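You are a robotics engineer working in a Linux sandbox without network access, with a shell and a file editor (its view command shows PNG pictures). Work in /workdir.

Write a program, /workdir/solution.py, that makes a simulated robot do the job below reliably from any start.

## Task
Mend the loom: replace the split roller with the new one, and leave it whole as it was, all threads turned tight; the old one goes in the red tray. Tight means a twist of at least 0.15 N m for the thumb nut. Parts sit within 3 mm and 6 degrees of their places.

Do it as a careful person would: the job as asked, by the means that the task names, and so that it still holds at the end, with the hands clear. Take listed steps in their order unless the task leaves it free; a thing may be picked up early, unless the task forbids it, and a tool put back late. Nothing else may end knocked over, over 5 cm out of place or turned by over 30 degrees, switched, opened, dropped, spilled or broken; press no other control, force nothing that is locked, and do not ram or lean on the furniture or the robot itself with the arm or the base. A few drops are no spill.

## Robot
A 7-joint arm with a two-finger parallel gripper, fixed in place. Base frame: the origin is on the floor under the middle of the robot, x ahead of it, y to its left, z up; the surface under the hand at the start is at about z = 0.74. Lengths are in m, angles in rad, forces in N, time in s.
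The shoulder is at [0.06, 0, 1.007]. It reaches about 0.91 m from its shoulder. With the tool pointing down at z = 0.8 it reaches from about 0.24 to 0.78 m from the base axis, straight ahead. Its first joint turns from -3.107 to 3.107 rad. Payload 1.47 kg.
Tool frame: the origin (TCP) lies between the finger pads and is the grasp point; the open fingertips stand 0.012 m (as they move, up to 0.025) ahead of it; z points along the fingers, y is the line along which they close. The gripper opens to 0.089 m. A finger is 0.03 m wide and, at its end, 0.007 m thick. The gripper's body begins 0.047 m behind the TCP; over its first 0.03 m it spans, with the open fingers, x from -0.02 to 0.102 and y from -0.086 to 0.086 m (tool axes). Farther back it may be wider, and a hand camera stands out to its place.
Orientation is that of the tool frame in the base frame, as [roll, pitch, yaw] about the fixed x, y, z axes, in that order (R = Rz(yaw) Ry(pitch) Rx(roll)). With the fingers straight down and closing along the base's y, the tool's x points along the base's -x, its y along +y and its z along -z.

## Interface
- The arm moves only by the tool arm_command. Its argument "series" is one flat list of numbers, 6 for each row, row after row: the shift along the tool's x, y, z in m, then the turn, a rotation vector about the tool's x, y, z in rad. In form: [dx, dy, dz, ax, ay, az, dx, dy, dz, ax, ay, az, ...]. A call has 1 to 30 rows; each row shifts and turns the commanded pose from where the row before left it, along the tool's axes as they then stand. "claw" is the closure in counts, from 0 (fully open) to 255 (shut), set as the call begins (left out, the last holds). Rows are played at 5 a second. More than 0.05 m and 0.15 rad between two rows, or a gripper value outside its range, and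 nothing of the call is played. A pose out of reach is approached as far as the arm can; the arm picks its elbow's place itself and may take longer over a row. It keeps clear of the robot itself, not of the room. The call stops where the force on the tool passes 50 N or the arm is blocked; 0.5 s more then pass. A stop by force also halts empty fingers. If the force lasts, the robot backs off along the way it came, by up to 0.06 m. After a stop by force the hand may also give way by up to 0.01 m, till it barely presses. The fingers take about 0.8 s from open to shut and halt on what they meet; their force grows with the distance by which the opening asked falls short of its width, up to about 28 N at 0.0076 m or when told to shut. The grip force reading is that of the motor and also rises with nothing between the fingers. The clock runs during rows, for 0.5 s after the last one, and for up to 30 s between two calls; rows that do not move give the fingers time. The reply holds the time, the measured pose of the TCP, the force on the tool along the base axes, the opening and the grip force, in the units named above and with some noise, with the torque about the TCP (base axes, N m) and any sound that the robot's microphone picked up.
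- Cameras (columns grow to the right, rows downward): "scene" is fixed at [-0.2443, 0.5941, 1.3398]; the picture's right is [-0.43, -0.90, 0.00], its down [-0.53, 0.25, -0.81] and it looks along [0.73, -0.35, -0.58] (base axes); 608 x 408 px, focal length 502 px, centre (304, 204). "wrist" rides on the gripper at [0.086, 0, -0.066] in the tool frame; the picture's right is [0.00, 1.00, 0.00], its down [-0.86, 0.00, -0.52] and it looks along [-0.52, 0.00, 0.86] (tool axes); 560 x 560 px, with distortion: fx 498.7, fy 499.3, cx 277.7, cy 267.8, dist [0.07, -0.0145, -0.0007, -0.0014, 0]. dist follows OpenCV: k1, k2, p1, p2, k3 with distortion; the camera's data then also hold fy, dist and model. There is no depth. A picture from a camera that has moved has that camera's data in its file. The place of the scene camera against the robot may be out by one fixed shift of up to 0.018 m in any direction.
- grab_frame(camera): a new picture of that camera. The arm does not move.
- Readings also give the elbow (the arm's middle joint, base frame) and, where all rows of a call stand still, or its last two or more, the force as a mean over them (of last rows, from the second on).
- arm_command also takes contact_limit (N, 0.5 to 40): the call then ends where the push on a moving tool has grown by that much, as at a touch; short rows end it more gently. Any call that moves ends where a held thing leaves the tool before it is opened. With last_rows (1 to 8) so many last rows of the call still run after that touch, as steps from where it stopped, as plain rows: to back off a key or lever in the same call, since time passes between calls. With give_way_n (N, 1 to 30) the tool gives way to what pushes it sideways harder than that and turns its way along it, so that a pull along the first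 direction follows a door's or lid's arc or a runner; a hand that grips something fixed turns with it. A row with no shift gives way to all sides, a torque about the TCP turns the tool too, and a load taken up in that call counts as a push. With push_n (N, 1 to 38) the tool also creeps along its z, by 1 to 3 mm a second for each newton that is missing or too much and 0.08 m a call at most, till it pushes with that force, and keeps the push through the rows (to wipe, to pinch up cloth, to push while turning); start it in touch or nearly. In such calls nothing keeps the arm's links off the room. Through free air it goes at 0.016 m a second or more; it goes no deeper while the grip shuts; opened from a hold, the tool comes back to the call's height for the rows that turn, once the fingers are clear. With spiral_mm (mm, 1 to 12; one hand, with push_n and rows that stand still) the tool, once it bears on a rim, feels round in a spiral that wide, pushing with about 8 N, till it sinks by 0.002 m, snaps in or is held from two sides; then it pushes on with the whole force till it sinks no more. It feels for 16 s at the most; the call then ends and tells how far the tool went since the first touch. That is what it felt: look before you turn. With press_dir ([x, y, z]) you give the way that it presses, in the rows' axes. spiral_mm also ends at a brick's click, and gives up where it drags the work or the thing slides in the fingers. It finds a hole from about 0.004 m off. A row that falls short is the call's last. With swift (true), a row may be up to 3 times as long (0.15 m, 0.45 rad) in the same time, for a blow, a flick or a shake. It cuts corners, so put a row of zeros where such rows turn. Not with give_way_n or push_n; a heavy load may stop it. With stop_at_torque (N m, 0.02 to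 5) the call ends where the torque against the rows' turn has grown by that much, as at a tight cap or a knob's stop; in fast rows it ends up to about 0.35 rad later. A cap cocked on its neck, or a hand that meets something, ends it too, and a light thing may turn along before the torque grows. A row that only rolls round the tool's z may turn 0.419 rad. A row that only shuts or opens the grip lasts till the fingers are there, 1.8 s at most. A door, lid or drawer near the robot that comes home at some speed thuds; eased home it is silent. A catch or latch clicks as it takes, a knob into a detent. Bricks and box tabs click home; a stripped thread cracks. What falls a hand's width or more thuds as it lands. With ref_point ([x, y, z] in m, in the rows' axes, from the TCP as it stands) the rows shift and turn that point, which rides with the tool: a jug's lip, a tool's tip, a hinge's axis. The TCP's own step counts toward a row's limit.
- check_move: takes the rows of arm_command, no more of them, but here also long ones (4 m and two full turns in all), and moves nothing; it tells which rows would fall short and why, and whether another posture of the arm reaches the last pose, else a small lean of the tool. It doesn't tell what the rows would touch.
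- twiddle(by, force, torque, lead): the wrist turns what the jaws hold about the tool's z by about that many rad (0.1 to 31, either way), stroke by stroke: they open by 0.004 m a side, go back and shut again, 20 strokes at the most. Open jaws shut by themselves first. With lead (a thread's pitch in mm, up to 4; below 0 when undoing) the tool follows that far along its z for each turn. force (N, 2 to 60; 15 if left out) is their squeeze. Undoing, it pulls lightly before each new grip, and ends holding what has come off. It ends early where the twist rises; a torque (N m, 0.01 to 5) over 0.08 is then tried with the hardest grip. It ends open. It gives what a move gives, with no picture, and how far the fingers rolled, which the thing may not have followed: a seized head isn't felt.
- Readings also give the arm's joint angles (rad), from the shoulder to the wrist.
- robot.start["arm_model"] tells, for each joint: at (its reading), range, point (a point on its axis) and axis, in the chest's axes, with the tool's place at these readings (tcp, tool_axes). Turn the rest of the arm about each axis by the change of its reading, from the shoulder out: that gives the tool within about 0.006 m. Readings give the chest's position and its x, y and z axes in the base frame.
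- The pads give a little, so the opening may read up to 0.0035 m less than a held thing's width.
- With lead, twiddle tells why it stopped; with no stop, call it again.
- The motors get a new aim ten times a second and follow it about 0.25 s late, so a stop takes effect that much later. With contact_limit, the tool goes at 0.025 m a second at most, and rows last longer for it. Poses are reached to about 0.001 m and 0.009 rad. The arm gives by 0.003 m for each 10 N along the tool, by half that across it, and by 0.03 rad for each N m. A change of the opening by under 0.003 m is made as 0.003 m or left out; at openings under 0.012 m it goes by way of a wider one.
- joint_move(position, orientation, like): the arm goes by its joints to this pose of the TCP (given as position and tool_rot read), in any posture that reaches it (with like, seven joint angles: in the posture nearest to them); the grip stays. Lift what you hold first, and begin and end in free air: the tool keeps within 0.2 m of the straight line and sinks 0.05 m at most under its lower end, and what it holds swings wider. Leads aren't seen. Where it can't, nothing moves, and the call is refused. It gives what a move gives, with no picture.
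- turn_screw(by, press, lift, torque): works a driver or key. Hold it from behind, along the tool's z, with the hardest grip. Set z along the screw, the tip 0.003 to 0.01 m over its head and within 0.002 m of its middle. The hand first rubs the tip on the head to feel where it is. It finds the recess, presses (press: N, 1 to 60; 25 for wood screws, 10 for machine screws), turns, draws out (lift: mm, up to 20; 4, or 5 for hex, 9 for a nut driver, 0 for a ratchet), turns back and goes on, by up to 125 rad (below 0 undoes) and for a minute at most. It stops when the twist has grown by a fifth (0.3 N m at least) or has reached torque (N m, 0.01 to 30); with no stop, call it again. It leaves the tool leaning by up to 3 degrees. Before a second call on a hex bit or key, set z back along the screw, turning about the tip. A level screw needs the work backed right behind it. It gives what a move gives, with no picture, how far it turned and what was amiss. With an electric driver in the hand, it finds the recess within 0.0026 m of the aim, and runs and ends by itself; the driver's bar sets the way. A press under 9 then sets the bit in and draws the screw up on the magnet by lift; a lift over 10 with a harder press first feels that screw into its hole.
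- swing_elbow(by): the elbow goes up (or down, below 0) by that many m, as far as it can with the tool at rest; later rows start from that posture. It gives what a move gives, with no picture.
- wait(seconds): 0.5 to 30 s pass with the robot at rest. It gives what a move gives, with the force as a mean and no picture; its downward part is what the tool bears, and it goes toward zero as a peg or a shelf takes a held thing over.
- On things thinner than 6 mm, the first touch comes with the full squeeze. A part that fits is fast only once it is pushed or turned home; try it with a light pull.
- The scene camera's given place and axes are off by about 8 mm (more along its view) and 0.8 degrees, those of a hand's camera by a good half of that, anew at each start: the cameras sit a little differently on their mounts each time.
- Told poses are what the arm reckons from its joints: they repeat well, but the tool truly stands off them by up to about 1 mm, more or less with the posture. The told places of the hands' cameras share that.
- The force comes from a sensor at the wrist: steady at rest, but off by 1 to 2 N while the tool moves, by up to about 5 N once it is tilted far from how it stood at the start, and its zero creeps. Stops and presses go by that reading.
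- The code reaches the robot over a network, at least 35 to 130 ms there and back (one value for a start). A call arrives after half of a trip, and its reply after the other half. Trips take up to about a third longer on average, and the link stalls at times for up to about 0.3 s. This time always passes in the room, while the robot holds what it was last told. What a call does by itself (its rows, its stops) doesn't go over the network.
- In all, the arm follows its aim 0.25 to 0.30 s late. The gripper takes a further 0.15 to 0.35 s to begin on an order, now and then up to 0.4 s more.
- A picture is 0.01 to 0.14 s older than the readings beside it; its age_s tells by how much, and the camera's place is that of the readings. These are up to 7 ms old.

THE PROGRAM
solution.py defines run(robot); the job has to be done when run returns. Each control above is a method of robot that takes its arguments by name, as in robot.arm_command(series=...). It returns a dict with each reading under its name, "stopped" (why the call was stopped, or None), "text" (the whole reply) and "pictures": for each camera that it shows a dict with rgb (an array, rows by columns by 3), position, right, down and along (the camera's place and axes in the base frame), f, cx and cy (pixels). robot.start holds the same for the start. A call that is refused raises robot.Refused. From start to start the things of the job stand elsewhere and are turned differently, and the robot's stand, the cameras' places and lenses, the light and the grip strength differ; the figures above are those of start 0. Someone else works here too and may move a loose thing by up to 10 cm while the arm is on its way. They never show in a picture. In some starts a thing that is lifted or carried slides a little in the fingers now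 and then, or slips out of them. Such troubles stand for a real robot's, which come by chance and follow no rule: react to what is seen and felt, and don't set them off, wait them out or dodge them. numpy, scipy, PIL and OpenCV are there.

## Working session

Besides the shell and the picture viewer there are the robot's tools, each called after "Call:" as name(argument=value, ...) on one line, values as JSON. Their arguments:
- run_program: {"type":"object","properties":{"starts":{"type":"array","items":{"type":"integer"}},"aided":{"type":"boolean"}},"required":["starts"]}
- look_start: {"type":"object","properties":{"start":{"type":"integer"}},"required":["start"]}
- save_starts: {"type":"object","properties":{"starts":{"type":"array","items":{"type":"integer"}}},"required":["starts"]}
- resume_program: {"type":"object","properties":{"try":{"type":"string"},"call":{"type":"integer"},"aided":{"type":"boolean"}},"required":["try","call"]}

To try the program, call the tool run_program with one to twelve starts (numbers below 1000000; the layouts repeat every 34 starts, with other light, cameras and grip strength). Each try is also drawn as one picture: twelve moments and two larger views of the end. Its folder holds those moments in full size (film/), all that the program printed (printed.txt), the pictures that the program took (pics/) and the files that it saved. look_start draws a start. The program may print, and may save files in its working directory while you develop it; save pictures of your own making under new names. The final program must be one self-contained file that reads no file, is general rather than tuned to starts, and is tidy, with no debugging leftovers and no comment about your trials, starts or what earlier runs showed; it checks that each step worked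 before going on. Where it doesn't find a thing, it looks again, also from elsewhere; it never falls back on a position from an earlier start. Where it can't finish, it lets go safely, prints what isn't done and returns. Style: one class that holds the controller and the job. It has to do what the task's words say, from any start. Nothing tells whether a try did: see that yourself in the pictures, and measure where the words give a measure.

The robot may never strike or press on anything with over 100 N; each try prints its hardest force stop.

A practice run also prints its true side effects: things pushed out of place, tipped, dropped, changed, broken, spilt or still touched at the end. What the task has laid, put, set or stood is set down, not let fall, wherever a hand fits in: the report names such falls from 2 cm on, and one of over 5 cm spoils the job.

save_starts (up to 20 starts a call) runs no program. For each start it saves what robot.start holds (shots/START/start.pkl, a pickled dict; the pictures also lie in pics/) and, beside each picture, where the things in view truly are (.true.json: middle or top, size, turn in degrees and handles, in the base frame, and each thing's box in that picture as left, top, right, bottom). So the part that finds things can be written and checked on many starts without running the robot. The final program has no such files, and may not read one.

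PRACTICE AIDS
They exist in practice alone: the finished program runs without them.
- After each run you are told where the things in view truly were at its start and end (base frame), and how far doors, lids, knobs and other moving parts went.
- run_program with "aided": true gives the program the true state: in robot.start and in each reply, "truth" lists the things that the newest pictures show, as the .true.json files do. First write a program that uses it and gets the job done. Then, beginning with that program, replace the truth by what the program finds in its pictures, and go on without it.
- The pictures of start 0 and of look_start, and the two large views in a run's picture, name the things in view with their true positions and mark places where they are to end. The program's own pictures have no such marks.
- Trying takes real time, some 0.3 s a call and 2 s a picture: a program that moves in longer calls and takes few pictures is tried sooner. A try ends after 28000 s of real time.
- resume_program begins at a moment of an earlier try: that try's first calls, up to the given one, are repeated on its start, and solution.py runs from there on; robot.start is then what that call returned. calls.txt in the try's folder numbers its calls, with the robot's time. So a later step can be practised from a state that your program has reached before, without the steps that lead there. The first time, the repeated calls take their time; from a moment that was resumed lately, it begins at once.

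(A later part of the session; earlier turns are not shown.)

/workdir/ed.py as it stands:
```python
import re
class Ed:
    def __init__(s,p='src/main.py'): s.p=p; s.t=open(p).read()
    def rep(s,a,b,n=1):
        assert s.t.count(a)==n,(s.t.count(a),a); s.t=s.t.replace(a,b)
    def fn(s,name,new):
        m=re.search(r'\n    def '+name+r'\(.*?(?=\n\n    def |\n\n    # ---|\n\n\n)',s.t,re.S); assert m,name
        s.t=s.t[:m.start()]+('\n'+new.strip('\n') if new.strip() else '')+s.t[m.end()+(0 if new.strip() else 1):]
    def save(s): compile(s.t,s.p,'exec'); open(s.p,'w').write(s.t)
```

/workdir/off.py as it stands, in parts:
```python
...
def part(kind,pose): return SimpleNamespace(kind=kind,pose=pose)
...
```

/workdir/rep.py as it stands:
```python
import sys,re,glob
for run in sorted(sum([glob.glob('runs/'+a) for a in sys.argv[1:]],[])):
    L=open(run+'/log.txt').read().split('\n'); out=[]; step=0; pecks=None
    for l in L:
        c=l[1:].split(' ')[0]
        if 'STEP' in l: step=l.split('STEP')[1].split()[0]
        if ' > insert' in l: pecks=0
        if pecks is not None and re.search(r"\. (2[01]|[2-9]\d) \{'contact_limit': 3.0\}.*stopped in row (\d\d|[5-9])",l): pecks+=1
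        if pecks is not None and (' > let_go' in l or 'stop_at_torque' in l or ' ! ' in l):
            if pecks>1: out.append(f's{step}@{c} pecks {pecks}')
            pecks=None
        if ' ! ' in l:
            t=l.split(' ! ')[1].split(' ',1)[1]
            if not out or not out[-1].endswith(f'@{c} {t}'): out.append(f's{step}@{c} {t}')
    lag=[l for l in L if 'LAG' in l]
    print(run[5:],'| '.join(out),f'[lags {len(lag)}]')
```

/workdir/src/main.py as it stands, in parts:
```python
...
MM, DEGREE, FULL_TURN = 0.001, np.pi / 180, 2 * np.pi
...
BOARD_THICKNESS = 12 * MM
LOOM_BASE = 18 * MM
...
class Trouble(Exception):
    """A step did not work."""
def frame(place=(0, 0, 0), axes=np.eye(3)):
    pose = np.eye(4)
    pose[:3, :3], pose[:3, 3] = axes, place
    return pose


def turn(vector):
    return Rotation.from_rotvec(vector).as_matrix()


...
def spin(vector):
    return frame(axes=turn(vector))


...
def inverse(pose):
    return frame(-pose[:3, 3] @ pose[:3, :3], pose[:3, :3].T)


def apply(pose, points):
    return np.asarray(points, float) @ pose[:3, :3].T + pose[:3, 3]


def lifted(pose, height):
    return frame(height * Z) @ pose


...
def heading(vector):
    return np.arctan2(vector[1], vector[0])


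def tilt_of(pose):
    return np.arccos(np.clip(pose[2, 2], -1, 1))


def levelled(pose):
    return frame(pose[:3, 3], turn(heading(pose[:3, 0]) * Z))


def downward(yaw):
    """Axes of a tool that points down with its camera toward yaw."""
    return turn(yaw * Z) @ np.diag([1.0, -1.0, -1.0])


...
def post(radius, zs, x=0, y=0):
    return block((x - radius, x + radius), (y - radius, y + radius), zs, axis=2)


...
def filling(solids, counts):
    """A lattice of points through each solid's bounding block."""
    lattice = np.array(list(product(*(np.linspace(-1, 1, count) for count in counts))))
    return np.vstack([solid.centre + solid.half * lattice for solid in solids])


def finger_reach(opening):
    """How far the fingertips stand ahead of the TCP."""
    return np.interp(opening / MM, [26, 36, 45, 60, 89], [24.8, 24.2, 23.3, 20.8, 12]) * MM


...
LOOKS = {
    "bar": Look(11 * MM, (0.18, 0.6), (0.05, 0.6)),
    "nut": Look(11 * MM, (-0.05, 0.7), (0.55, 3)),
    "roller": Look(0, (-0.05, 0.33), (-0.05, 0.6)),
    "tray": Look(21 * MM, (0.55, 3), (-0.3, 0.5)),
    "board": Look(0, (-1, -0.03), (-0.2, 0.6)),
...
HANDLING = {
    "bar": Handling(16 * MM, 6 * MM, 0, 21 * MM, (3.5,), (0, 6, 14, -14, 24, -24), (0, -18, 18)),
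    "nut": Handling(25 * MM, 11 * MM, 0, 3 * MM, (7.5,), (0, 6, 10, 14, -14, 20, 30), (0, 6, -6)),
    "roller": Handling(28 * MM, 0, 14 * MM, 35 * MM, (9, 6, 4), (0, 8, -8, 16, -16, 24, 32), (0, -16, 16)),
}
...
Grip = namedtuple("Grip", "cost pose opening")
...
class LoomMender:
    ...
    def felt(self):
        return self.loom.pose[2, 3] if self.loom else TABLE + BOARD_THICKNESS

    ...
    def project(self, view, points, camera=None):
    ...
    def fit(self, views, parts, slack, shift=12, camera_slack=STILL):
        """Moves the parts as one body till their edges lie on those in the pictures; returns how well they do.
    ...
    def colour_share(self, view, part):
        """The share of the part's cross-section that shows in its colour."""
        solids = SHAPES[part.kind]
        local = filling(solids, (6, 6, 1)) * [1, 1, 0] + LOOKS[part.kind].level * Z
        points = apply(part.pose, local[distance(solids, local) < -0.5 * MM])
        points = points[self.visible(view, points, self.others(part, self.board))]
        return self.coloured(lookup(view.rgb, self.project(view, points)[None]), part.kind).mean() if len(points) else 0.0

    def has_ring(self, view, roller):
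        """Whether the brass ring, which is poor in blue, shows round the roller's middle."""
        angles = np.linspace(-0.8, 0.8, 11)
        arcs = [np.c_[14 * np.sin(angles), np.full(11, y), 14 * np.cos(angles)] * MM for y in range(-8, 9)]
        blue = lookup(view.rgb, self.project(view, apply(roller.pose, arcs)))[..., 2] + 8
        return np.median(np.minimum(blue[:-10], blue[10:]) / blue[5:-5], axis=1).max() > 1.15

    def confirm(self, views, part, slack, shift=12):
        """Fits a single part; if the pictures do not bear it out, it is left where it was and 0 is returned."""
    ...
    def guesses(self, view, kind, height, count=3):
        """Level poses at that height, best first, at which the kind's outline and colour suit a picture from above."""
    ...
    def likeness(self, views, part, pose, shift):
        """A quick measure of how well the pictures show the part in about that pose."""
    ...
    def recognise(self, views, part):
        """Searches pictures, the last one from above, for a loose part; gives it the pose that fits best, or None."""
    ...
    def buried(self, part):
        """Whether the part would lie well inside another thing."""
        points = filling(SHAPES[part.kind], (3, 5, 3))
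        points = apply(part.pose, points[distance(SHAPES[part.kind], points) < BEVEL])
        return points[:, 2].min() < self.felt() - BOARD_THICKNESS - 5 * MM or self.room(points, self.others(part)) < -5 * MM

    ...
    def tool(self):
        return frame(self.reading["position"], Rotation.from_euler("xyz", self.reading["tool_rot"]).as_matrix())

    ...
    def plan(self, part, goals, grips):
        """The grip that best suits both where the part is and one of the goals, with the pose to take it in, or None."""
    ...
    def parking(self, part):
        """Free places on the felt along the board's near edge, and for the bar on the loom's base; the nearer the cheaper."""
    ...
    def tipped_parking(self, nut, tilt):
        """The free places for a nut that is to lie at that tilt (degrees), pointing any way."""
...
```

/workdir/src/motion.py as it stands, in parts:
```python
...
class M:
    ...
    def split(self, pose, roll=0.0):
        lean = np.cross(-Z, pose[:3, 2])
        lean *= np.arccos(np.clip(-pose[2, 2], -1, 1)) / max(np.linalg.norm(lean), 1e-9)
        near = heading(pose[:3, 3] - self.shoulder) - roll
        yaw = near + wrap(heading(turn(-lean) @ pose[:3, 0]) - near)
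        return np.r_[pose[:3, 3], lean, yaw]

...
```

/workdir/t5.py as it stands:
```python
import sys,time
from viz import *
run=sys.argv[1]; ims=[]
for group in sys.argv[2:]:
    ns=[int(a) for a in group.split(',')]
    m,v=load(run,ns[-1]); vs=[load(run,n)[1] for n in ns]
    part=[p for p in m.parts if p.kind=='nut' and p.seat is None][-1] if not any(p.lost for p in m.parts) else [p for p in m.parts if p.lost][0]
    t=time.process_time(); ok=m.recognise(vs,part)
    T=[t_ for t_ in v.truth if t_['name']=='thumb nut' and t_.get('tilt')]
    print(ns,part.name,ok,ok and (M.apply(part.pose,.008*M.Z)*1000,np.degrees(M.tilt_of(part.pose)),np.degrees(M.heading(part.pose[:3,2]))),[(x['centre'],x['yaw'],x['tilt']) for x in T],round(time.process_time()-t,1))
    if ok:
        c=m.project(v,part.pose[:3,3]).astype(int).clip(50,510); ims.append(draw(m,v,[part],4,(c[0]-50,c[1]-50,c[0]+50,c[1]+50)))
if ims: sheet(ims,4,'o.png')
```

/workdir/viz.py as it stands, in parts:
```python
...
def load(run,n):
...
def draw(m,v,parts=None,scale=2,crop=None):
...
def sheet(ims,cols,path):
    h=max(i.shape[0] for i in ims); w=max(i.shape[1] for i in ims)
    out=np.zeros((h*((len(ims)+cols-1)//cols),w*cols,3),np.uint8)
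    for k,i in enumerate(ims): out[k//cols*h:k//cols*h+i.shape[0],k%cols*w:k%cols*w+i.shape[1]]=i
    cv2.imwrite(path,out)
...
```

View /workdir/o.png

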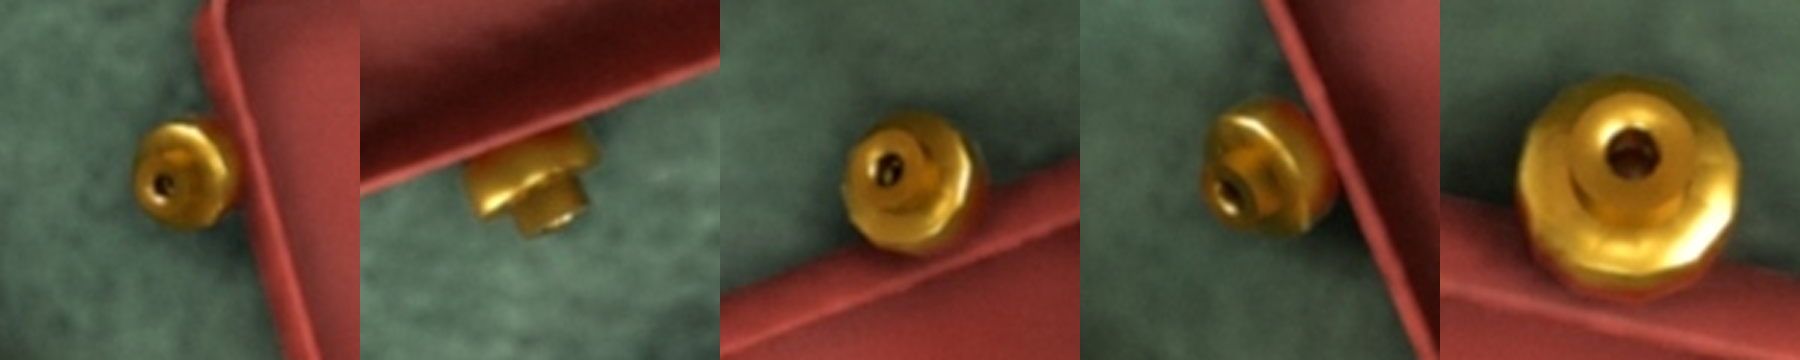

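```bash
cd /workdir && python - <<'E'
from ed import Ed
e=Ed()
e.rep('''# How a nut can lie: the tilt of its axis in degrees, the height of its head's middle, and the tilt to give it next.
NUT_RESTS = ((0, 11 * MM, 0), (52, 12.3 * MM, 0), (90, 12.2 * MM, 52), (180, 4.7 * MM, 106))
''','''# Tilts of a nut's axis, in degrees: at which it lies by itself, and at which it is let go on its way back to upright.
NUT_RESTS, NUT_STAGES = (0, 52, 90, 180), (0, 52, 106)
''')
e.rep('''def fingers(opening, reach):''','''def head_height(tilt):
    """How high the middle of a nut's head is when the nut lies on the ground at that tilt."""
    return max(12.2 * np.sin(tilt) + 4.6 * abs(np.cos(tilt)), 7 * np.sin(tilt) + 11 * np.cos(tilt)) * MM


def fingers(opening, reach):''')
e.rep('''            angles = [(yaw, -tilt, 0) for tilt, _, _ in NUT_RESTS for yaw in range(0, 360 if tilt % 180 else 1, 30)]''',
'''            tilts = (0, 26, 52, 71, 90, 112, 134, 156, 180)
            angles = [(yaw, -tilt, 0) for tilt in tilts for yaw in range(0, 360 if tilt % 180 else 1, 30)]''')
e.rep('''tilts = [0.15 * (part.kind in ("bar", "roller")), 0.15 * (part.kind == "bar")]''','''tilts = [0.15 * loose, 0.15 * (part.kind == "bar")]''')
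e.fn('bed_down','''
    def bed_down(self, part):
        """Lays a part that is seen nearly at rest on the felt, the table or the loom's base exactly there."""
        middle, rest = frame(LOOKS[part.kind].level * Z), LOOKS[part.kind].level
        pose, tilt = part.pose @ middle, tilt_of(part.pose)
        if part.kind == "nut":
            if abs(self.rest_of(part) * DEGREE - tilt) < 0.2:
                tilt = self.rest_of(part) * DEGREE
            pose = frame(pose[:3, 3], turn((heading(pose[:3, 2]) - np.pi / 2) * Z) @ turn(-tilt * X))
            part.pose, rest = pose @ inverse(middle), head_height(tilt)
        elif tilt < 0.05 and part.kind != "roller":
            pose = levelled(pose)
        else:
            return
        for height in self.felt() + rest + np.array([0, -BOARD_THICKNESS, LOOM_BASE]):
            if abs(pose[2, 3] - height) < 3.5 * MM:
                part.pose = lifted(pose, height - pose[2, 3]) @ inverse(middle)
''')
e.fn('rest_of','''
    def rest_of(self, nut):
        return min(NUT_RESTS, key=lambda tilt: abs(tilt * DEGREE - tilt_of(nut.pose)))
''')
e.rep('tilt = self.rest_of(self.held)[0] if','tilt = self.rest_of(self.held) if')
e.fn('tipping_grips','''
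    def tipping_grips(self, nut, target):
        """Grips on a tipped nut with which it can be turned back to that tilt (degrees), the fingers off the ground."""
        tilt, handling, grips = tilt_of(nut.pose), HANDLING["nut"], []
        change = round(tilt / DEGREE - target)
        head = inverse(nut.pose) @ levelled(nut.pose @ frame(handling.level * Z))
        choices = product((90, 270), range(-28, 67, 4)) if change else product(range(0, 360, 30), (0, 14, -14, 28))
        for (yaw, first), shift, play in product(choices, np.arange(-9, 10, 3) * MM, (16, 8)):
            last = first + change * np.sign(180 - yaw)
            ends = ((head_height(tilt), first * DEGREE), (head_height(target * DEGREE), last * DEGREE))
            depth = min((level - 1.5 * MM + shift * np.sin(pitch) - 15 * MM * abs(np.sin(pitch))) / np.cos(pitch)
                        for level, pitch in ends)
            if depth > 1.5 * MM and -28 <= last <= 66:
                axes = downward(yaw * DEGREE) @ turn(first * DEGREE * Y)
                pose = head @ frame(axes @ [shift, 0, depth - finger_reach(handling.width)], axes)
                cost = max(abs(first), abs(last)) / 15 + abs(shift) / (6 * MM) + max(0, 2 - depth / (3 * MM))
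                grips.append(Grip(cost + (play < 16), pose, handling.width + play * MM))
        return grips
''')
e.fn('plan_rescue','''
    def plan_rescue(self, part):
        """Free places for a fallen part, and the plan to take it there; a tipped nut is turned toward upright if it can be."""
        tilt = tilt_of(part.pose) / DEGREE
        if part.kind != "nut" or tilt < 20:
            places = self.parking(part)
            return places, self.plan(part, places, self.grips(part.kind))
        for target in [stage for stage in NUT_STAGES if 15 < tilt - stage < 85] + [tilt]:
            places = self.tipped_parking(part, target)
            chosen = self.plan(part, places, self.tipping_grips(part, target))
            if chosen:
                break
        return places, chosen
''')
e.rep('''        tipped = spin(-tilt * DEGREE * X) @ frame(-HANDLING["nut"].level * Z)
        rim = filling([post(9, (6.5, 15.5))], (2, 2, 2)) @ turn(np.pi / 4 * Z)
        tipped = lifted(tipped, -apply(tipped, rim)[:, 2].min())
''','''        tipped = frame(head_height(tilt * DEGREE) * Z, turn(-tilt * DEGREE * X)) @ frame(-HANDLING["nut"].level * Z)
''')
e.rep('''        return np.inf if room < -0.5 * MM else roll / 3 + max(0, 2 - spare / (10 * MM)) + max(0, 5 - room / MM)''',
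'''        if room < -0.5 * MM:
            return np.inf
        failures = sum(np.allclose(tool[:3], pose[:3], atol=[0.2, 0.2, 0.2, 5 * MM]) for pose in self.failed)
        return roll / 3 + max(0, 2 - spare / (10 * MM)) + max(0, 5 - room / MM) + 5 * failures''')
e.rep('''        self.parts = []
''','''        self.parts, self.failed = [], []
''')
e.rep('''            part.lost = part.seat is None
            raise Trouble(f"the fingers met something''','''            part.lost = part.seat is None
            self.failed.append(goal)
            raise Trouble(f"the fingers met something''')
e.rep('''            part.lost = part.seat is None
            raise Trouble(f"the fingers did not close''','''            part.lost = part.seat is None
            self.failed.append(self.aim)
            raise Trouble(f"the fingers did not close''')
e.rep('''tipped = part.kind == "nut" and tilt_of(part.pose) > 0.5''','''tipped = part.kind == "nut" and tilt_of(part.pose) > 0.3''')
e.save()
E
grep -n "atol" src/main.py; python t5.py 025_start13 33 34,35,36 39 40,41,42
python - <<'E'
import glob,re
for run in sorted(glob.glob('/workdir/runs/02[1-5]_*')):
    try: L=open(run+'/log.txt').read()
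    except: continue
    out=re.findall(r"recognise \[([\d, ]+)\] thumb nut (\('at'.*?'tilt', ([\d.]+)|False)",L)
    if out: print(run[14:],[(a.replace(' ',''),c) for a,b,c in out][:14])
E
```

```text
618:            if np.allclose(goal[:3, :3], turn(here[3:6]) @ downward(here[6]), atol=0.2):
884:        failures = sum(np.allclose(tool[:3], pose[:3], atol=[0.2, 0.2, 0.2, 5 * MM]) for pose in self.failed)
[33] thumb nut True (array([706.46, 251.25, 762.29]), np.float64(51.99999999999999), np.float64(150.83289802007062)) [([0.701, 0.253, 0.766], -68.0, 127)] 5.9
[34, 35, 36] thumb nut True (array([702.07, 253.73, 766.07]), np.float64(123.9846898668679), np.float64(-30.57307213148697)) [([0.701, 0.253, 0.766], -68.0, 127)] 27.2
[39] thumb nut True (array([706.3 , 251.62, 763.91]), np.float64(89.99999999999999), np.float64(156.53577204877513)) [([0.701, 0.253, 0.766], -68.0, 127)] 4.8
[40, 41, 42] thumb nut True (array([701.93, 253.67, 766.08]), np.float64(124.33451673938497), np.float64(-31.21777317408472)) [([0.701, 0.253, 0.766], -68.0, 127)] 27.1
021_start11 [('54', '0.0'), ('55,56,57', '0.0'), ('63', '0.0'), ('64,65,66', '0.0'), ('72', '0.0'), ('73,74,75', '0.0'), ('81', '0.0'), ('82,83,84', '0.0'), ('90', '0.0'), ('91,92,93', '0.0'), ('99', '0.0'), ('100,101,102', '0.0'), ('108', '0.0'), ('109,110,111', '0.0')]
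021_start12 [('71', '0.0'), ('72,73,74', '0.0'), ('102', '0.0'), ('103,104,105', '0.0')]
021_start2 [('54', '0.0'), ('55,56,57', '0.0'), ('63', '0.0'), ('64,65,66', '180.0'), ('70', '0.0'), ('71,72,73', '180.0'), ('77', '0.0'), ('78,79,80', '180.0'), ('84', '52.0'), ('85,86,87', '52.0'), ('95', '0.0'), ('96,97,98', '0.0'), ('104', '0.0'), ('105,106,107', '0.0')]
021_start29 [('93', '0.0'), ('94,95,96', '0.0')]
021_start30 [('53', '0.0'), ('54,55,56', '0.0'), ('65', '0.0'), ('66,67,68', '0.0')]
023_start12 [('21', '0.0'), ('22,23,24', '0.0'), ('68', '0.0'), ('69,70,71', '0.0')]
023_start22 [('22', '0.0'), ('23,24,25', '180.0'), ('29', '0.0')]
023_start25 [('34', '90.0'), ('35,36,37', '90.0'), ('41', '90.0'), ('42,43,44', '52.0')]
023_start7 [('67', '0.0'), ('68,69,70', '0.0')]
025_start13 [('33', '52.0'), ('34,35,36', '52.0'), ('39', '90.0'), ('40,41,42', '52.0'), ('45', '90.0'), ('46,47,48', '52.0'), ('51', '90.0'), ('52,53,54', '52.0'), ('57', '90.0'), ('58,59,60', '52.0'), ('63', '90.0'), ('64,65,66', '52.0'), ('69', '90.0'), ('70,71,72', '52.0')]
025_start14 [('21', '52.0'), ('22,23,24', '52.0'), ('28', '90.0'), ('29,30,31', '90.0'), ('35', '90.0'), ('36,37,38', '52.0')]
025_start16 [('37', '52.0'), ('38,39,40', '52.0'), ('76', '0.0'), ('77,78,79', '0.0')]
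025_start22 [('22', '0.0'), ('23,24,25', '0.0')]
025_start4 [('50', '0.0'), ('51,52,53', '0.0')]
```

```bash
cd /workdir && (python t5.py 021_start2 55,56,57 64,65,66 85,86,87;  python t5.py 023_start22 23,24,25; python t5.py 023_start25 35,36,37 42,43,44; python t5.py 021_start12 72,73,74 103,104,105) > a.txt 2>&1 &
cd /workdir && (python t5.py 025_start14 22,23,24 29,30,31 36,37,38; python t5.py 025_start16 38,39,40 77,78,79; python t5.py 025_start4 51,52,53; python t5.py 023_start12 22,23,24 69,70,71) > b.txt 2>&1; wait; cat a.txt b.txt | sed 's/np.float64//g'
```

```text
[55, 56, 57] thumb nut True (array([501.59, 274.46, 758.13]), (0.0), (0.0)) [] 13.2
[64, 65, 66] thumb nut True (array([503.41, 273.92, 766.6 ]), (180.0), (-90.00391462649728)) [] 13.3
[85, 86, 87] thumb nut True (array([503.91, 281.53, 760.74]), (52.0), (-106.12137155101341)) [([0.503, 0.281, 0.762], -1.0, 52)] 13.2
[23, 24, 25] thumb nut True (array([462.61, 277.97, 759.72]), (179.99999914622634), (-89.92369679605444)) [([0.463, 0.277, 0.76], -137.0, 180)] 13.5
[35, 36, 37] thumb nut True (array([466.95, 167.36, 764.61]), (89.99999999999999), (-160.59745676109722)) [([0.468, 0.168, 0.764], 110.0, 90)] 12.2
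[42, 43, 44] thumb nut True (array([480.24, 155.51, 763.  ]), (51.99999999999999), (-165.1490522945655)) [([0.481, 0.157, 0.762], 49.0, 52)] 13.0
[72, 73, 74] thumb nut True (array([501.29, 275.94, 760.74]), (2.2588727439225506e-06), (0.0)) [] 13.1
[103, 104, 105] thumb nut True (array([458.48, 324.42, 760.63]), (0.0), (0.0)) [] 13.3
[22, 23, 24] thumb nut True (array([417.39, 281.29, 762.48]), (52.000000000000014), (37.84661055813394)) [([0.418, 0.282, 0.762], -109.0, 52)] 13.9
[29, 30, 31] thumb nut True (array([405.27, 266.15, 764.08]), (89.99999999999999), (177.57791490829123)) [([0.406, 0.267, 0.764], -93.0, 90)] 13.2
[36, 37, 38] thumb nut True (array([386.84, 243.84, 762.48]), (51.99999999999999), (74.4430420501682)) [([0.387, 0.245, 0.762], 108.0, 52)] 13.1
[38, 39, 40] thumb nut True (array([478.13, 339.54, 834.2 ]), (28.689204611451324), (176.34268586906433)) [([0.478, 0.341, 0.836], 149.0, 53)] 10.0
[77, 78, 79] thumb nut True (array([354.21, 208.58, 760.16]), (0.0), (0.0)) [] 13.0
[51, 52, 53] thumb nut True (array([621.97, 206.18, 759.65]), (0.0), (0.0)) [] 12.5
[22, 23, 24] thumb nut True (array([461.56, 319.27, 760.91]), (1.7075472925031877e-06), (0.0)) [] 13.4
[69, 70, 71] thumb nut True (array([489.79, 346.99, 760.41]), (0.0), (0.0)) [] 13.0
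```

```bash
cd /workdir && cat > t7.py <<'E'
import sys,time
from viz import *
run=sys.argv[1]; ns=[int(a) for a in sys.argv[2].split(',')]
m,v=load(run,ns[-1]); vs=[load(run,n)[1] for n in ns]
part=[p for p in m.parts if p.lost][0]
oc=m.confirm
def c(views,part,slack,shift=12):
    a=np.degrees(M.tilt_of(part.pose)),np.degrees(M.heading(part.pose[:3,2])); r=oc(views,part,slack,shift)
    print(shift,'from %.0f %.0f'%a,'to %.0f %.0f'%(np.degrees(M.tilt_of(part.pose)),np.degrees(M.heading(part.pose[:3,2]))),M.apply(part.pose,.008*M.Z)*1000,round(r,3), m.buried(part)); return r
m.confirm=c
m.recognise(vs,part)
print([(t['centre'],t.get('tilt')) for t in v.truth if t['name']=='thumb nut'])
ims=[]
for v in vs:
    c=m.project(v,part.pose[:3,3]).astype(int).clip(50,510); ims.append(draw(m,v,[part],5,(c[0]-50,c[1]-50,c[0]+50,c[1]+50)))
sheet(ims,4,'o.png')
E
python t7.py 021_start2 64,65,66; cp o.png o2.png; python t7.py 025_start16 38,39,40; python -c "
import cv2,numpy as np
cv2.imwrite('o.png',np.vstack([cv2.imread('o2.png'),cv2.imread('o.png')])[:,:1500])"
```

```text
22 from 0 0 to 1 90 [503.41 273.89 760.56] 0.799 False
2 from 0 0 to 0 0 [503.35 274.15 758.14] 0.527 False
22 from 180 90 to 179 -90 [503.41 273.92 766.6 ] 0.572 False
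2 from 180 -90 to 180 -90 [503.41 273.92 766.6 ] 0.568 False
22 from 26 30 to 4 32 [503.08 273.8  760.63] 0.796 False
2 from 0 0 to 0 0 [503.36 274.15 758.15] 0.521 False
22 from 134 -60 to 134 -58 [502.3  275.78 767.73] 0.492 False
2 from 134 -58 to 134 -57 [502.3  275.77 767.73] 0.489 False
22 from 26 120 to 30 118 [503.53 273.65 763.07] 0.471 False
2 from 30 118 to 30 119 [504.33 272.26 760.55] 0.454 False
22 from 26 60 to 3 53 [503.21 273.74 760.6 ] 0.799 False
2 from 0 0 to 0 0 [503.35 274.14 758.15] 0.524 False
22 from 26 -0 to 3 15 [503.05 273.91 760.63] 0.788 False
2 from 0 0 to 0 0 [503.35 274.15 758.15] 0.527 False
22 from 156 60 to 158 61 [503.23 272.94 766.7 ] 0.463 False
2 from 158 61 to 158 62 [503.24 272.94 766.7 ] 0.461 False
22 from 134 120 to 137 123 [504.62 272.07 766.56] 0.517 False
2 from 137 123 to 137 125 [504.46 272.28 764.02] 0.421 False
22 from 26 -150 to 3 -156 [503.73 274.17 760.57] 0.802 False
2 from 0 0 to 0 0 [503.35 274.14 758.15] 0.525 False
[([0.38, 0.511, 0.834], 0), ([0.457, 0.589, 0.834], 0), ([0.46, 0.317, 0.76], 0), ([0.502, 0.274, 0.76], 0)]
22 from 52 -120 to 55 -125 [479.33 340.53 832.84] 0.397 False
2 from 52 -125 to 52 -128 [479.47 340.49 832.71] 0.379 False
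22 from 134 -0 to 131 4 [474.98 339.47 838.07] 0.361 False
2 from 131 4 to 131 5 [474.89 339.41 838.08] 0.368 False
22 from 156 -0 to 152 -1 [477.64 339.59 835.33] 0.372 False
2 from 152 -1 to 152 -1 [477.8  339.62 835.33] 0.364 False
22 from 26 180 to 29 177 [478.15 339.58 834.2 ] 0.444 False
2 from 29 177 to 29 176 [478.13 339.54 834.2 ] 0.446 False
22 from 156 -150 to 156 -150 [477.67 341.77 830.57] 0.0 False
22 from 71 -120 to 71 -120 [478.03 343.61 826.85] 0.0 False
22 from 156 180 to 141 177 [478.74 339.6  834.44] 0.364 False
2 from 141 177 to 141 177 [478.74 339.61 834.44] 0.364 False
22 from 71 -150 to 71 -150 [479.07 342.57 826.85] 0.0 False
22 from 26 90 to 26 88 [476.91 337.69 833.7 ] 0.384 False
2 from 26 88 to 26 87 [476.66 337.8  833.7 ] 0.39 False
22 from 26 60 to 25 57 [475.76 338.28 833.79] 0.408 False
2 from 25 57 to 25 56 [475.65 338.31 833.79] 0.41 False
[([0.273, 0.406, 0.834], 0), ([0.351, 0.483, 0.834], 0), ([0.354, 0.212, 0.76], 0), ([0.478, 0.341, 0.836], 53)]
```

View /workdir/o.png

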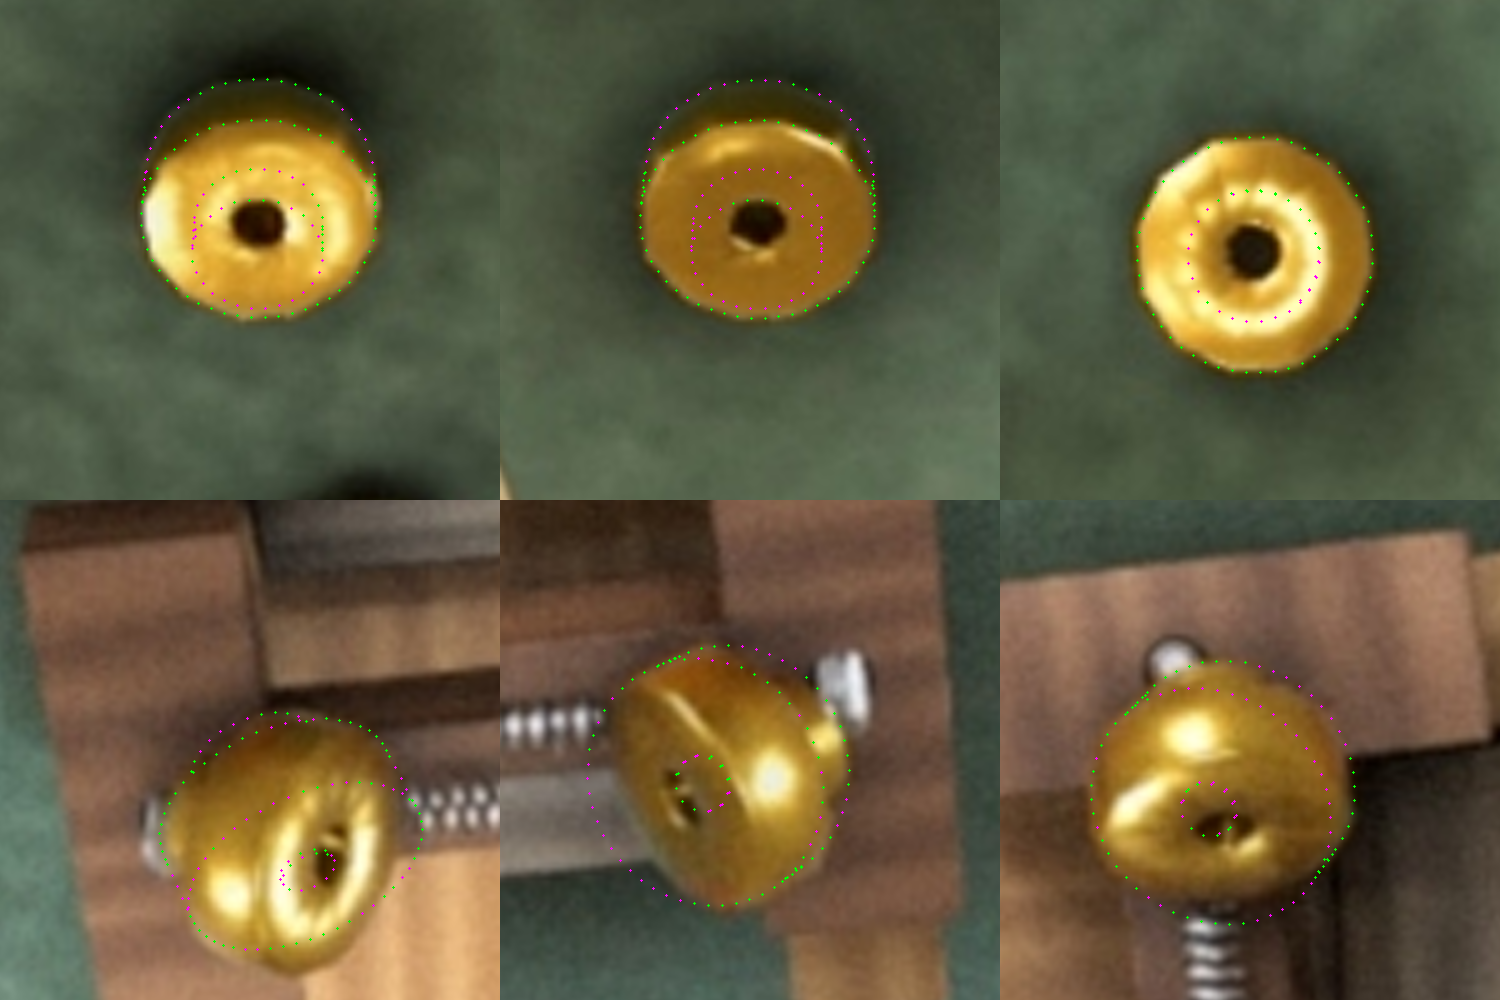

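```bash
cd /workdir && grep -n "recognise \[38, 39, 40\]" -A8 runs/025_start16/log.txt | cut -c1-200; cat > t8.py <<'E'
import sys,time
from viz import *
run=sys.argv[1]; ns=[int(a) for a in sys.argv[2].split(',')]
m,v=load(run,ns[-1]); vs=[load(run,n)[1] for n in ns]
part=[p for p in m.parts if p.lost][0]
c=np.array(eval(sys.argv[3])); tilt=float(sys.argv[4]); res=[]
for yaw in range(0,360,20):
    R=M.turn(yaw*M.DEGREE*M.Z)@M.turn(-tilt*M.DEGREE*M.X)
    p=M.frame(c,R)@M.frame(-.008*M.Z)
    l=m.likeness(vs,part,p,22)
    s=m.fit(vs,[part],[.003,.003,.003,.15,0,.15],4)
    print(yaw+90,round(l,3),round(s,3),np.degrees(M.tilt_of(part.pose)).round(),np.degrees(M.heading(part.pose[:3,2])).round(),M.apply(part.pose,.008*M.Z)*1000, m.colour_share(vs[-1],part))
    res.append((s,part.pose))
part.pose=max(res,key=lambda e:e[0])[1]
ims=[]
for v in vs:
    c=m.project(v,part.pose[:3,3]).astype(int).clip(50,510); ims.append(draw(m,v,[part],5,(c[0]-50,c[1]-50,c[0]+50,c[1]+50)))
sheet(ims,3,'o.png')
part.pose=None
for h in (0,18,40,65,80):
    print(h,[ (p[:3,3]*1000).round() for p in m.guesses(vs[-1],'nut',m.felt()+h/1000)])
E
python t8.py 025_start16 38,39,40 "(.478,.341,.836)" 53
```

```text
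265:[172 350s]     recognise [38, 39, 40] thumb nut ('at', array([482.6, 345.9, 831.3]), 'tilt', 52.0, 'err', array([0.1, 0.4, 0.2])) cpu 4.7
266-[172 350s]    = examine True
267-[172 350s]  > lay_aside thumb nut
268-[172 350s]  > plan thumb nut
269-[172 350s]    plan 1.87 [   -0.     -7.2    30.9     0.    760.  -3048.3] 0.041 spin 0.0 cpu 5.2
270-[172 350s]  > take thumb nut
271-[173 362s]       . 7 {'claw': 137} [451.2 314.7 911. ] F [0.2, 0.65, 0.22] T -0.01 w 0.0412 q7 -0.248  
272-[174 362s]     snap 41
273-[174 362s]     fit [41] nut 1 0.55 moved [-0.2  0.   0.   0.   4.3 -3.4] err [0.2 0.3 0.2]
90 0.363 0.341 54.0 95.0 [476.06 338.84 838.28] 0.9318181818181818
110 0.368 0.348 55.0 107.0 [476.34 339.46 838.97] 0.8863636363636364
130 0.361 0.284 55.0 129.0 [477.25 338.68 838.56] 0.9431818181818182
150 0.367 0.338 58.0 150.0 [478.39 338.83 836.73] 0.9204545454545454
170 0.406 0.417 48.0 172.0 [478.34 339.6  837.15] 0.9318181818181818
190 0.401 0.417 52.0 -178.0 [479.13 340.   835.91] 0.8977272727272727
210 0.446 0.578 56.0 -136.0 [478.35 341.47 836.33] 0.9545454545454546
230 0.499 0.582 55.0 -133.0 [478.19 341.61 836.22] 0.9431818181818182
250 0.402 0.383 55.0 -121.0 [479.01 340.93 832.62] 0.9659090909090909
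270 0.382 0.384 53.0 -79.0 [475.96 342.41 835.39] 0.9772727272727273
290 0.371 0.315 53.0 -73.0 [475.93 341.99 831.23] 0.9659090909090909
310 0.356 0.34 54.0 -53.0 [477.71 343.03 831.93] 0.8977272727272727
330 0.34 0.329 50.0 -28.0 [476.38 341.31 832.51] 0.8977272727272727
350 0.361 0.392 50.0 -11.0 [474.66 340.04 835.34] 0.9318181818181818
370 0.357 0.325 52.0 14.0 [478.05 339.92 834.74] 0.9195402298850575
390 0.379 0.337 56.0 27.0 [477.7  339.07 834.41] 0.8977272727272727
410 0.356 0.379 56.0 59.0 [476.28 339.53 836.71] 0.8977272727272727
430 0.377 0.39 57.0 65.0 [476.47 339.56 836.79] 0.9090909090909091
0 [array([478., 338., 752.])]
18 [array([475., 341., 770.])]
40 [array([477., 341., 792.])]
65 [array([477., 341., 817.])]
80 [array([477., 341., 832.])]
```

```bash
cd /workdir && python - <<'E'
from ed import Ed
e=Ed()
e.fn('recognise','''
    def readings(self, views, part, seeds, shift):
        """The poses, each with its support, that the pictures bear out for a part near one of the level seeds."""
        postures = [pose for seed in seeds for pose in self.postures(part.kind, seed)]
        postures.sort(key=lambda pose: -self.likeness(views, part, pose, shift))
        height = 20 * MM if len(views) > 1 else 3 * MM
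        slack = [10 * MM, 10 * MM, height, 0.15 * (part.kind != "tray"), 0.15 * (part.kind == "bar"), 0.15]
        found = []
        for part.pose in postures[:10]:
            support = self.confirm(views, part, slack, shift)
            if support:
                self.bed_down(part)
                support = (support + self.confirm(views, part, self.slack(part), shift=2)) / 2
                if not self.buried(part) and (part.kind != "roller" or any(self.has_ring(view, part) for view in views)):
                    found.append((support, part.pose))
        return found

    def recognise(self, views, part):
        """Searches pictures, the last one from above, for a loose part; gives it the pose that fits best, or None."""
        part.pose, stereo = None, len(views) > 1
        heights = [0] if part.kind == "tray" else HANDLING[part.kind].rest + np.array([0, 18, 40, 65]) * MM
        seeds = [pose for height in heights for pose in self.guesses(views[-1], part.kind, self.felt() + height)]
        found = self.readings(views, part, seeds, 22 if stereo else 5)
        if found and stereo and part.kind == "nut":
            # A nut looks much the same from all sides: its tilt shows best once its place is known.
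            head = frame(LOOKS["nut"].level * Z)
            found += self.readings(views, part, [levelled(max(found, key=first)[1] @ head) @ inverse(head)], 8)
        part.pose = max([(0.42, None)] + found, key=first)[1]
        return part.pose is not None
''')
e.rep('''from itertools import product
''','''from itertools import product
from operator import itemgetter
''')
e.t=e.t.replace('key=lambda entry: entry[0]','key=by_score').replace('key=lambda option: option[0]','key=by_score').replace('key=first)','key=by_score)')
e.rep('''STILL = [0.0] * 6
''','''STILL = [0.0] * 6
by_score = itemgetter(0)
''')
e.save()
E
(python t5.py 021_start2 64,65,66 85,86,87;  python t5.py 023_start22 23,24,25; python t5.py 023_start25 35,36,37 42,43,44; python t5.py 021_start12 72,73,74 103,104,105;python t5.py 025_start13 34,35,36 46,47,48) > a.txt 2>&1 &
cd /workdir && (python t5.py 025_start14 22,23,24 29,30,31 36,37,38; python t5.py 025_start16 38,39,40 77,78,79; python t5.py 025_start4 51,52,53; python t5.py 023_start12 22,23,24 69,70,71) > b.txt 2>&1; wait; cat a.txt b.txt | sed 's/np.float64//g'
```

```text
[64, 65, 66] thumb nut True (array([503.35, 274.14, 758.15]), (0.0), (0.0)) [] 18.3
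[85, 86, 87] thumb nut True (array([503.96, 281.56, 760.74]), (52.00000000000002), (-106.86274720095648)) [([0.503, 0.281, 0.762], -1.0, 52)] 17.4
[23, 24, 25] thumb nut True (array([462.61, 277.98, 759.72]), (180.0), (-89.84843545129598)) [([0.463, 0.277, 0.76], -137.0, 180)] 17.1
[35, 36, 37] thumb nut True (array([466.95, 167.36, 764.61]), (89.99999999999999), (-160.6239429957457)) [([0.468, 0.168, 0.764], 110.0, 90)] 18.1
[42, 43, 44] thumb nut True (array([480.18, 155.62, 763.  ]), (52.0), (-164.31042771804613)) [([0.481, 0.157, 0.762], 49.0, 52)] 17.6
[72, 73, 74] thumb nut True (array([501.29, 275.95, 760.74]), (0.0), (0.0)) [] 18.0
[103, 104, 105] thumb nut True (array([458.47, 324.42, 760.63]), (1.4787793334710982e-06), (0.0)) [] 18.0
[34, 35, 36] thumb nut True (array([702.15, 253.67, 766.07]), (122.5033187185272), (-31.23555716745622)) [([0.701, 0.253, 0.766], -68.0, 127)] 32.4
[46, 47, 48] thumb nut True (array([702.07, 253.65, 766.1 ]), (123.84786097523913), (-32.15891402785768)) [([0.701, 0.253, 0.766], -67.0, 127)] 32.2
[22, 23, 24] thumb nut True (array([417.38, 281.31, 762.47]), (52.0), (37.6078165393254)) [([0.418, 0.282, 0.762], -109.0, 52)] 18.8
[29, 30, 31] thumb nut True (array([405.26, 266.14, 764.09]), (89.99999999999999), (177.5900365785989)) [([0.406, 0.267, 0.764], -93.0, 90)] 16.3
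[36, 37, 38] thumb nut True (array([386.72, 243.91, 762.48]), (52.00000000000001), (73.40862051344811)) [([0.387, 0.245, 0.762], 108.0, 52)] 16.9
[38, 39, 40] thumb nut True (array([478.09, 341.52, 835.97]), (51.999999999999964), (-133.52198786425686)) [([0.478, 0.341, 0.836], 149.0, 53)] 15.0
[77, 78, 79] thumb nut True (array([354.22, 208.58, 760.16]), (0.0), (0.0)) [] 17.4
[51, 52, 53] thumb nut True (array([621.96, 206.17, 759.65]), (0.0), (0.0)) [] 18.0
[22, 23, 24] thumb nut True (array([461.58, 319.27, 760.91]), (1.7075472925031877e-06), (0.0)) [] 17.9
[69, 70, 71] thumb nut True (array([489.79, 346.99, 760.41]), (1.4787793334710982e-06), (0.0)) [] 18.1
```

```bash
cd /workdir && python - <<'E'
import glob,re,numpy as np
for run in sorted(glob.glob('/workdir/runs/02[35]_*')):
    L=open(run+'/log.txt').read().split('\n'); step=0; d={}
    for l in L:
        if 'STEP' in l: step=int(l.split('STEP')[1].split()[0])
        m=re.search(r'Q\[([^\]]*)\]',l)
        if m:
            q=np.array(m[1].split(),float); d.setdefault(step,[]).append(q)
    print(run[14:],{k:(float(max(np.array(v)[:,2],key=abs)),float(max(np.array(v)[:,4],key=abs))) for k,v in d.items()}, L[-2])
E
python rep.py '023_*' '025_*' | cut -c1-330
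```

```text
023_start11 {} [425 743s] END
023_start12 {} [457 818s] END
023_start2 {} [522 920s] END
023_start22 {} [133 275s] END
023_start25 {} [486 893s] END
023_start26 {} [421 728s] END
023_start6 {} [461 833s] END
023_start7 {} [451 810s] END
025_start13 {3: (0.9, 0.1)} [322 736s] END
025_start14 {2: (2.4, -1.7), 3: (1.3, -1.0), 4: (1.1, -0.7), 5: (1.4, -0.7), 6: (2.5, 0.6), 7: (2.4, 0.6), 8: (2.1, -0.9), 9: (1.2, -0.5)} [465 876s] END
025_start15 {3: (0.9, -0.8), 6: (0.9, -0.7), 8: (0.9, -0.7)} [423 748s] END
025_start16 {1: (1.0, -0.7), 2: (2.1, -1.1), 3: (2.7, 0.8)} [468 844s] END
025_start22 {2: (-0.9, 0.5)} [508 1020s] END
025_start3 {2: (1.3, -0.7), 3: (1.3, -1.0), 4: (1.2, -0.9), 5: (1.2, -0.9), 6: (1.4, -1.0), 7: (1.0, -0.7), 8: (1.1, -0.9), 9: (1.0, -0.5)} [405 697s] END
025_start4 {8: (1.0, -0.8), 9: (1.0, -0.7)} [464 792s] END
025_start5 {2: (1.1, -0.5), 3: (1.3, -1.0), 4: (1.2, -0.8), 5: (1.3, -0.8), 6: (1.1, -0.8), 7: (1.2, -0.8), 8: (1.3, -1.0), 9: (1.4, -0.8)} [416 737s] END
023_start11  [lags 0]
023_start12 s2@78 the thumb nut slipped out of the fingers| s8@245 pecks 2| s9@318 the thumb nut slipped out of the fingers [lags 1]
023_start2 s7@284 pecks 9| s7@284 the spring bar does not go into its place| s7@300 the spring bar slipped out of the fingers| s9@422 pecks 2 [lags 1]
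023_start22 s2@86 the thumb nut slipped out of the fingers| s2@116 the arm did not arrive: out of reach| s2@118 the arm did not arrive: out of reach| s2@120 the arm did not arrive: out of reach| s2@122 the arm did not arrive: out of reach| s2@124 the arm did not arrive: out of reach| s2@126 the arm did not arrive: out of reach| 
023_start25 s3@159 the thumb nut slipped out of the fingers| s4@213 the spring bar slipped out of the fingers| s4@225 the spring bar slipped out of the fingers [lags 2]
023_start26  [lags 0]
023_start6  [lags 1]
023_start7 s9@317 the fingers did not close on the thumb nut| s9@351 pecks 3 [lags 0]
025_start13 s3@151 the thumb nut slipped out of the fingers| s3@167 the fingers met something on their way to the thumb nut| s3@185 the fingers met something on their way to the thumb nut| s3@203 the fingers met something on their way to the thumb nut| s3@221 the fingers met something on their way to the thumb nut| s3@239 the fi
025_start14 s2@78 the thumb nut slipped out of the fingers| s2@97 the thumb nut slipped out of the fingers| s2@99 joint_move None [lags 1]
025_start15 s7@224 pecks 2| s8@245 pecks 2 [lags 0]
025_start16 s3@159 the thumb nut slipped out of the fingers| s3@161 joint_move None| s9@342 the thumb nut slipped out of the fingers [lags 1]
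025_start22 s2@86 the thumb nut slipped out of the fingers| s6@259 pecks 2 [lags 3]
025_start3 s7@210 pecks 2 [lags 0]
025_start4 s7@212 pecks 2| s8@220 the fingers did not close on the thumb nut| s8@250 pecks 2| s9@369 pecks 10 [lags 0]
025_start5  [lags 0]
```

```bash
cd /workdir && for r in 025_start14 025_start16 025_start5; do echo $r; grep -o "^\[[0-9]* .*Q\[[^]]*\]" runs/$r/log.txt | sed 's/ \+/ /g' | awk 'NR%14==1' | sed 's/^\(\[[0-9]*\) [^[]*\(\[[^]]*\]\).*Q/\1 \2 /' | head -24; done; python - <<'E'
import pickle
s=pickle.load(open('/workdir/shots/14/start.pkl','rb'))
print(s['joint angles'],s['elbow'],s['arm_model']['range'],s['position'])
E
```

```text
025_start14
[33 [441. 308.1 859.9] [-0.2 0.3 1. 2.1 -0.4 0.9 -1.8]
[75 [441. 307.9 860.5] [-0.5 0.6 1.3 2.1 -0.7 1. -1.6]
[97 [398.3 259.4 884.7] [-0.9 -0.3 1.5 2.3 0.4 0.9 0.6]
[153 [518.6 385. 860.5] [-0.1 1. 1.2 1.6 -0.9 1.3 -1.6]
[195 [518.1 384.8 860.4] [-0.2 1. 1.3 1.6 -1. 1.3 -1.6]
[216 [478.9 345.3 841.3] [-0.2 0.6 1. 1.9 -0.7 1. 0.3]
[240 [608.7 212.2 845.9] [-0.3 0.8 0.9 1.6 -0.6 1.1 -0. ]
[261 [412.4 410.8 821.8] [-1.6 -0.6 2.3 1.9 0.6 0.9 -0.3]
[279 [429.4 204.8 788.2] [-1.6 -0.4 2.1 2.4 0.5 0.6 -0.1]
[307 [517.9 383.7 870.7] [-0.1 0.9 1.2 1.6 -0.9 1.3 -1.6]
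[334 [517.9 383.5 860.2] [-0.1 0.9 1.1 1.6 -0.8 1.2 -1.6]
[357 [386.7 246.7 788.1] [-0.3 0.2 0.9 2.5 -0.3 0.6 1.7]
025_start16
[26 [156.7 620.2 933.9] [ 0.8 0.8 1. 1.3 -0.7 1.4 -1.1]
[53 [406.5 272.7 860.9] [-0.7 0.9 1.6 2.2 -1. 1.2 -1.4]
[70 [405.7 273.4 859.6] [-0.5 0.2 1.2 2.3 -0.2 0.8 2.3]
[86 [354. 212.1 860. ] [-1.4 0.4 2.1 2.6 -0.5 0.8 1.8]
[104 [483.8 351. 859.7] [-1.5 -0.8 1.9 1.8 0.8 1.2 1.6]
[120 [483.8 351. 872.9] [-1.5 -0.8 1.9 1.8 0.8 1.2 1.6]
[137 [483.8 351.6 860.2] [-2. -0.4 2.6 1.9 0.3 0.9 -2.3]
[154 [483.4 351.5 859.9] [-1.5 -0.8 1.9 1.8 0.8 1.1 1.6]
025_start5
[69 [475.3 273.8 860.6] [-0.3 0.4 0.9 2.1 -0.4 0.9 -1.8]
[113 [553.7 351. 859.6] [-0.2 1. 1.3 1.5 -1. 1.3 -1.6]
[151 [554. 351.9 859.6] [-0.2 1.1 1.3 1.5 -1. 1.4 -1.5]
[172 [515.4 312.5 870.1] [-0.3 0.7 1.1 1.8 -0.7 1.1 0.3]
[191 [643.3 176.8 790.9] [-0.4 0.9 0.9 1.5 -0.8 1.1 -0. ]
[217 [448.3 378.2 796.9] [-0.1 0.8 1. 1.9 -0.8 1. 0.5]
[235 [554.1 350.7 874.7] [-0.2 1. 1.3 1.5 -1. 1.4 -1.6]
[264 [554.6 350. 859.3] [-0.2 1. 1.3 1.5 -1. 1.3 -1.6]
[293 [554.6 350. 870.8] [-0.2 1. 1.3 1.5 -1. 1.4 -1.6]
[311 [477.2 271.6 885.2] [-0.6 0.7 1.4 2. -0.7 1.1 -1.6]
[339 [477.7 271.6 870.5] [-0.5 0.4 1.1 2.1 -0.5 0.9 -1.7]
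[1.45, -0.293, 0.017, 2.21, 0.005, 1.225, -1.676] [0.0551, -0.034, 1.3032] [[-3.05433, 3.05433], [-2.02458, 2.05949], [-3.05433, 3.05433], [-0.05236, 3.15905], [-3.05433, 3.05433], [-1.65806, 3.10669], [-3.05433, 3.05433]] [0.0992, 0.3883, 1.0129]
```

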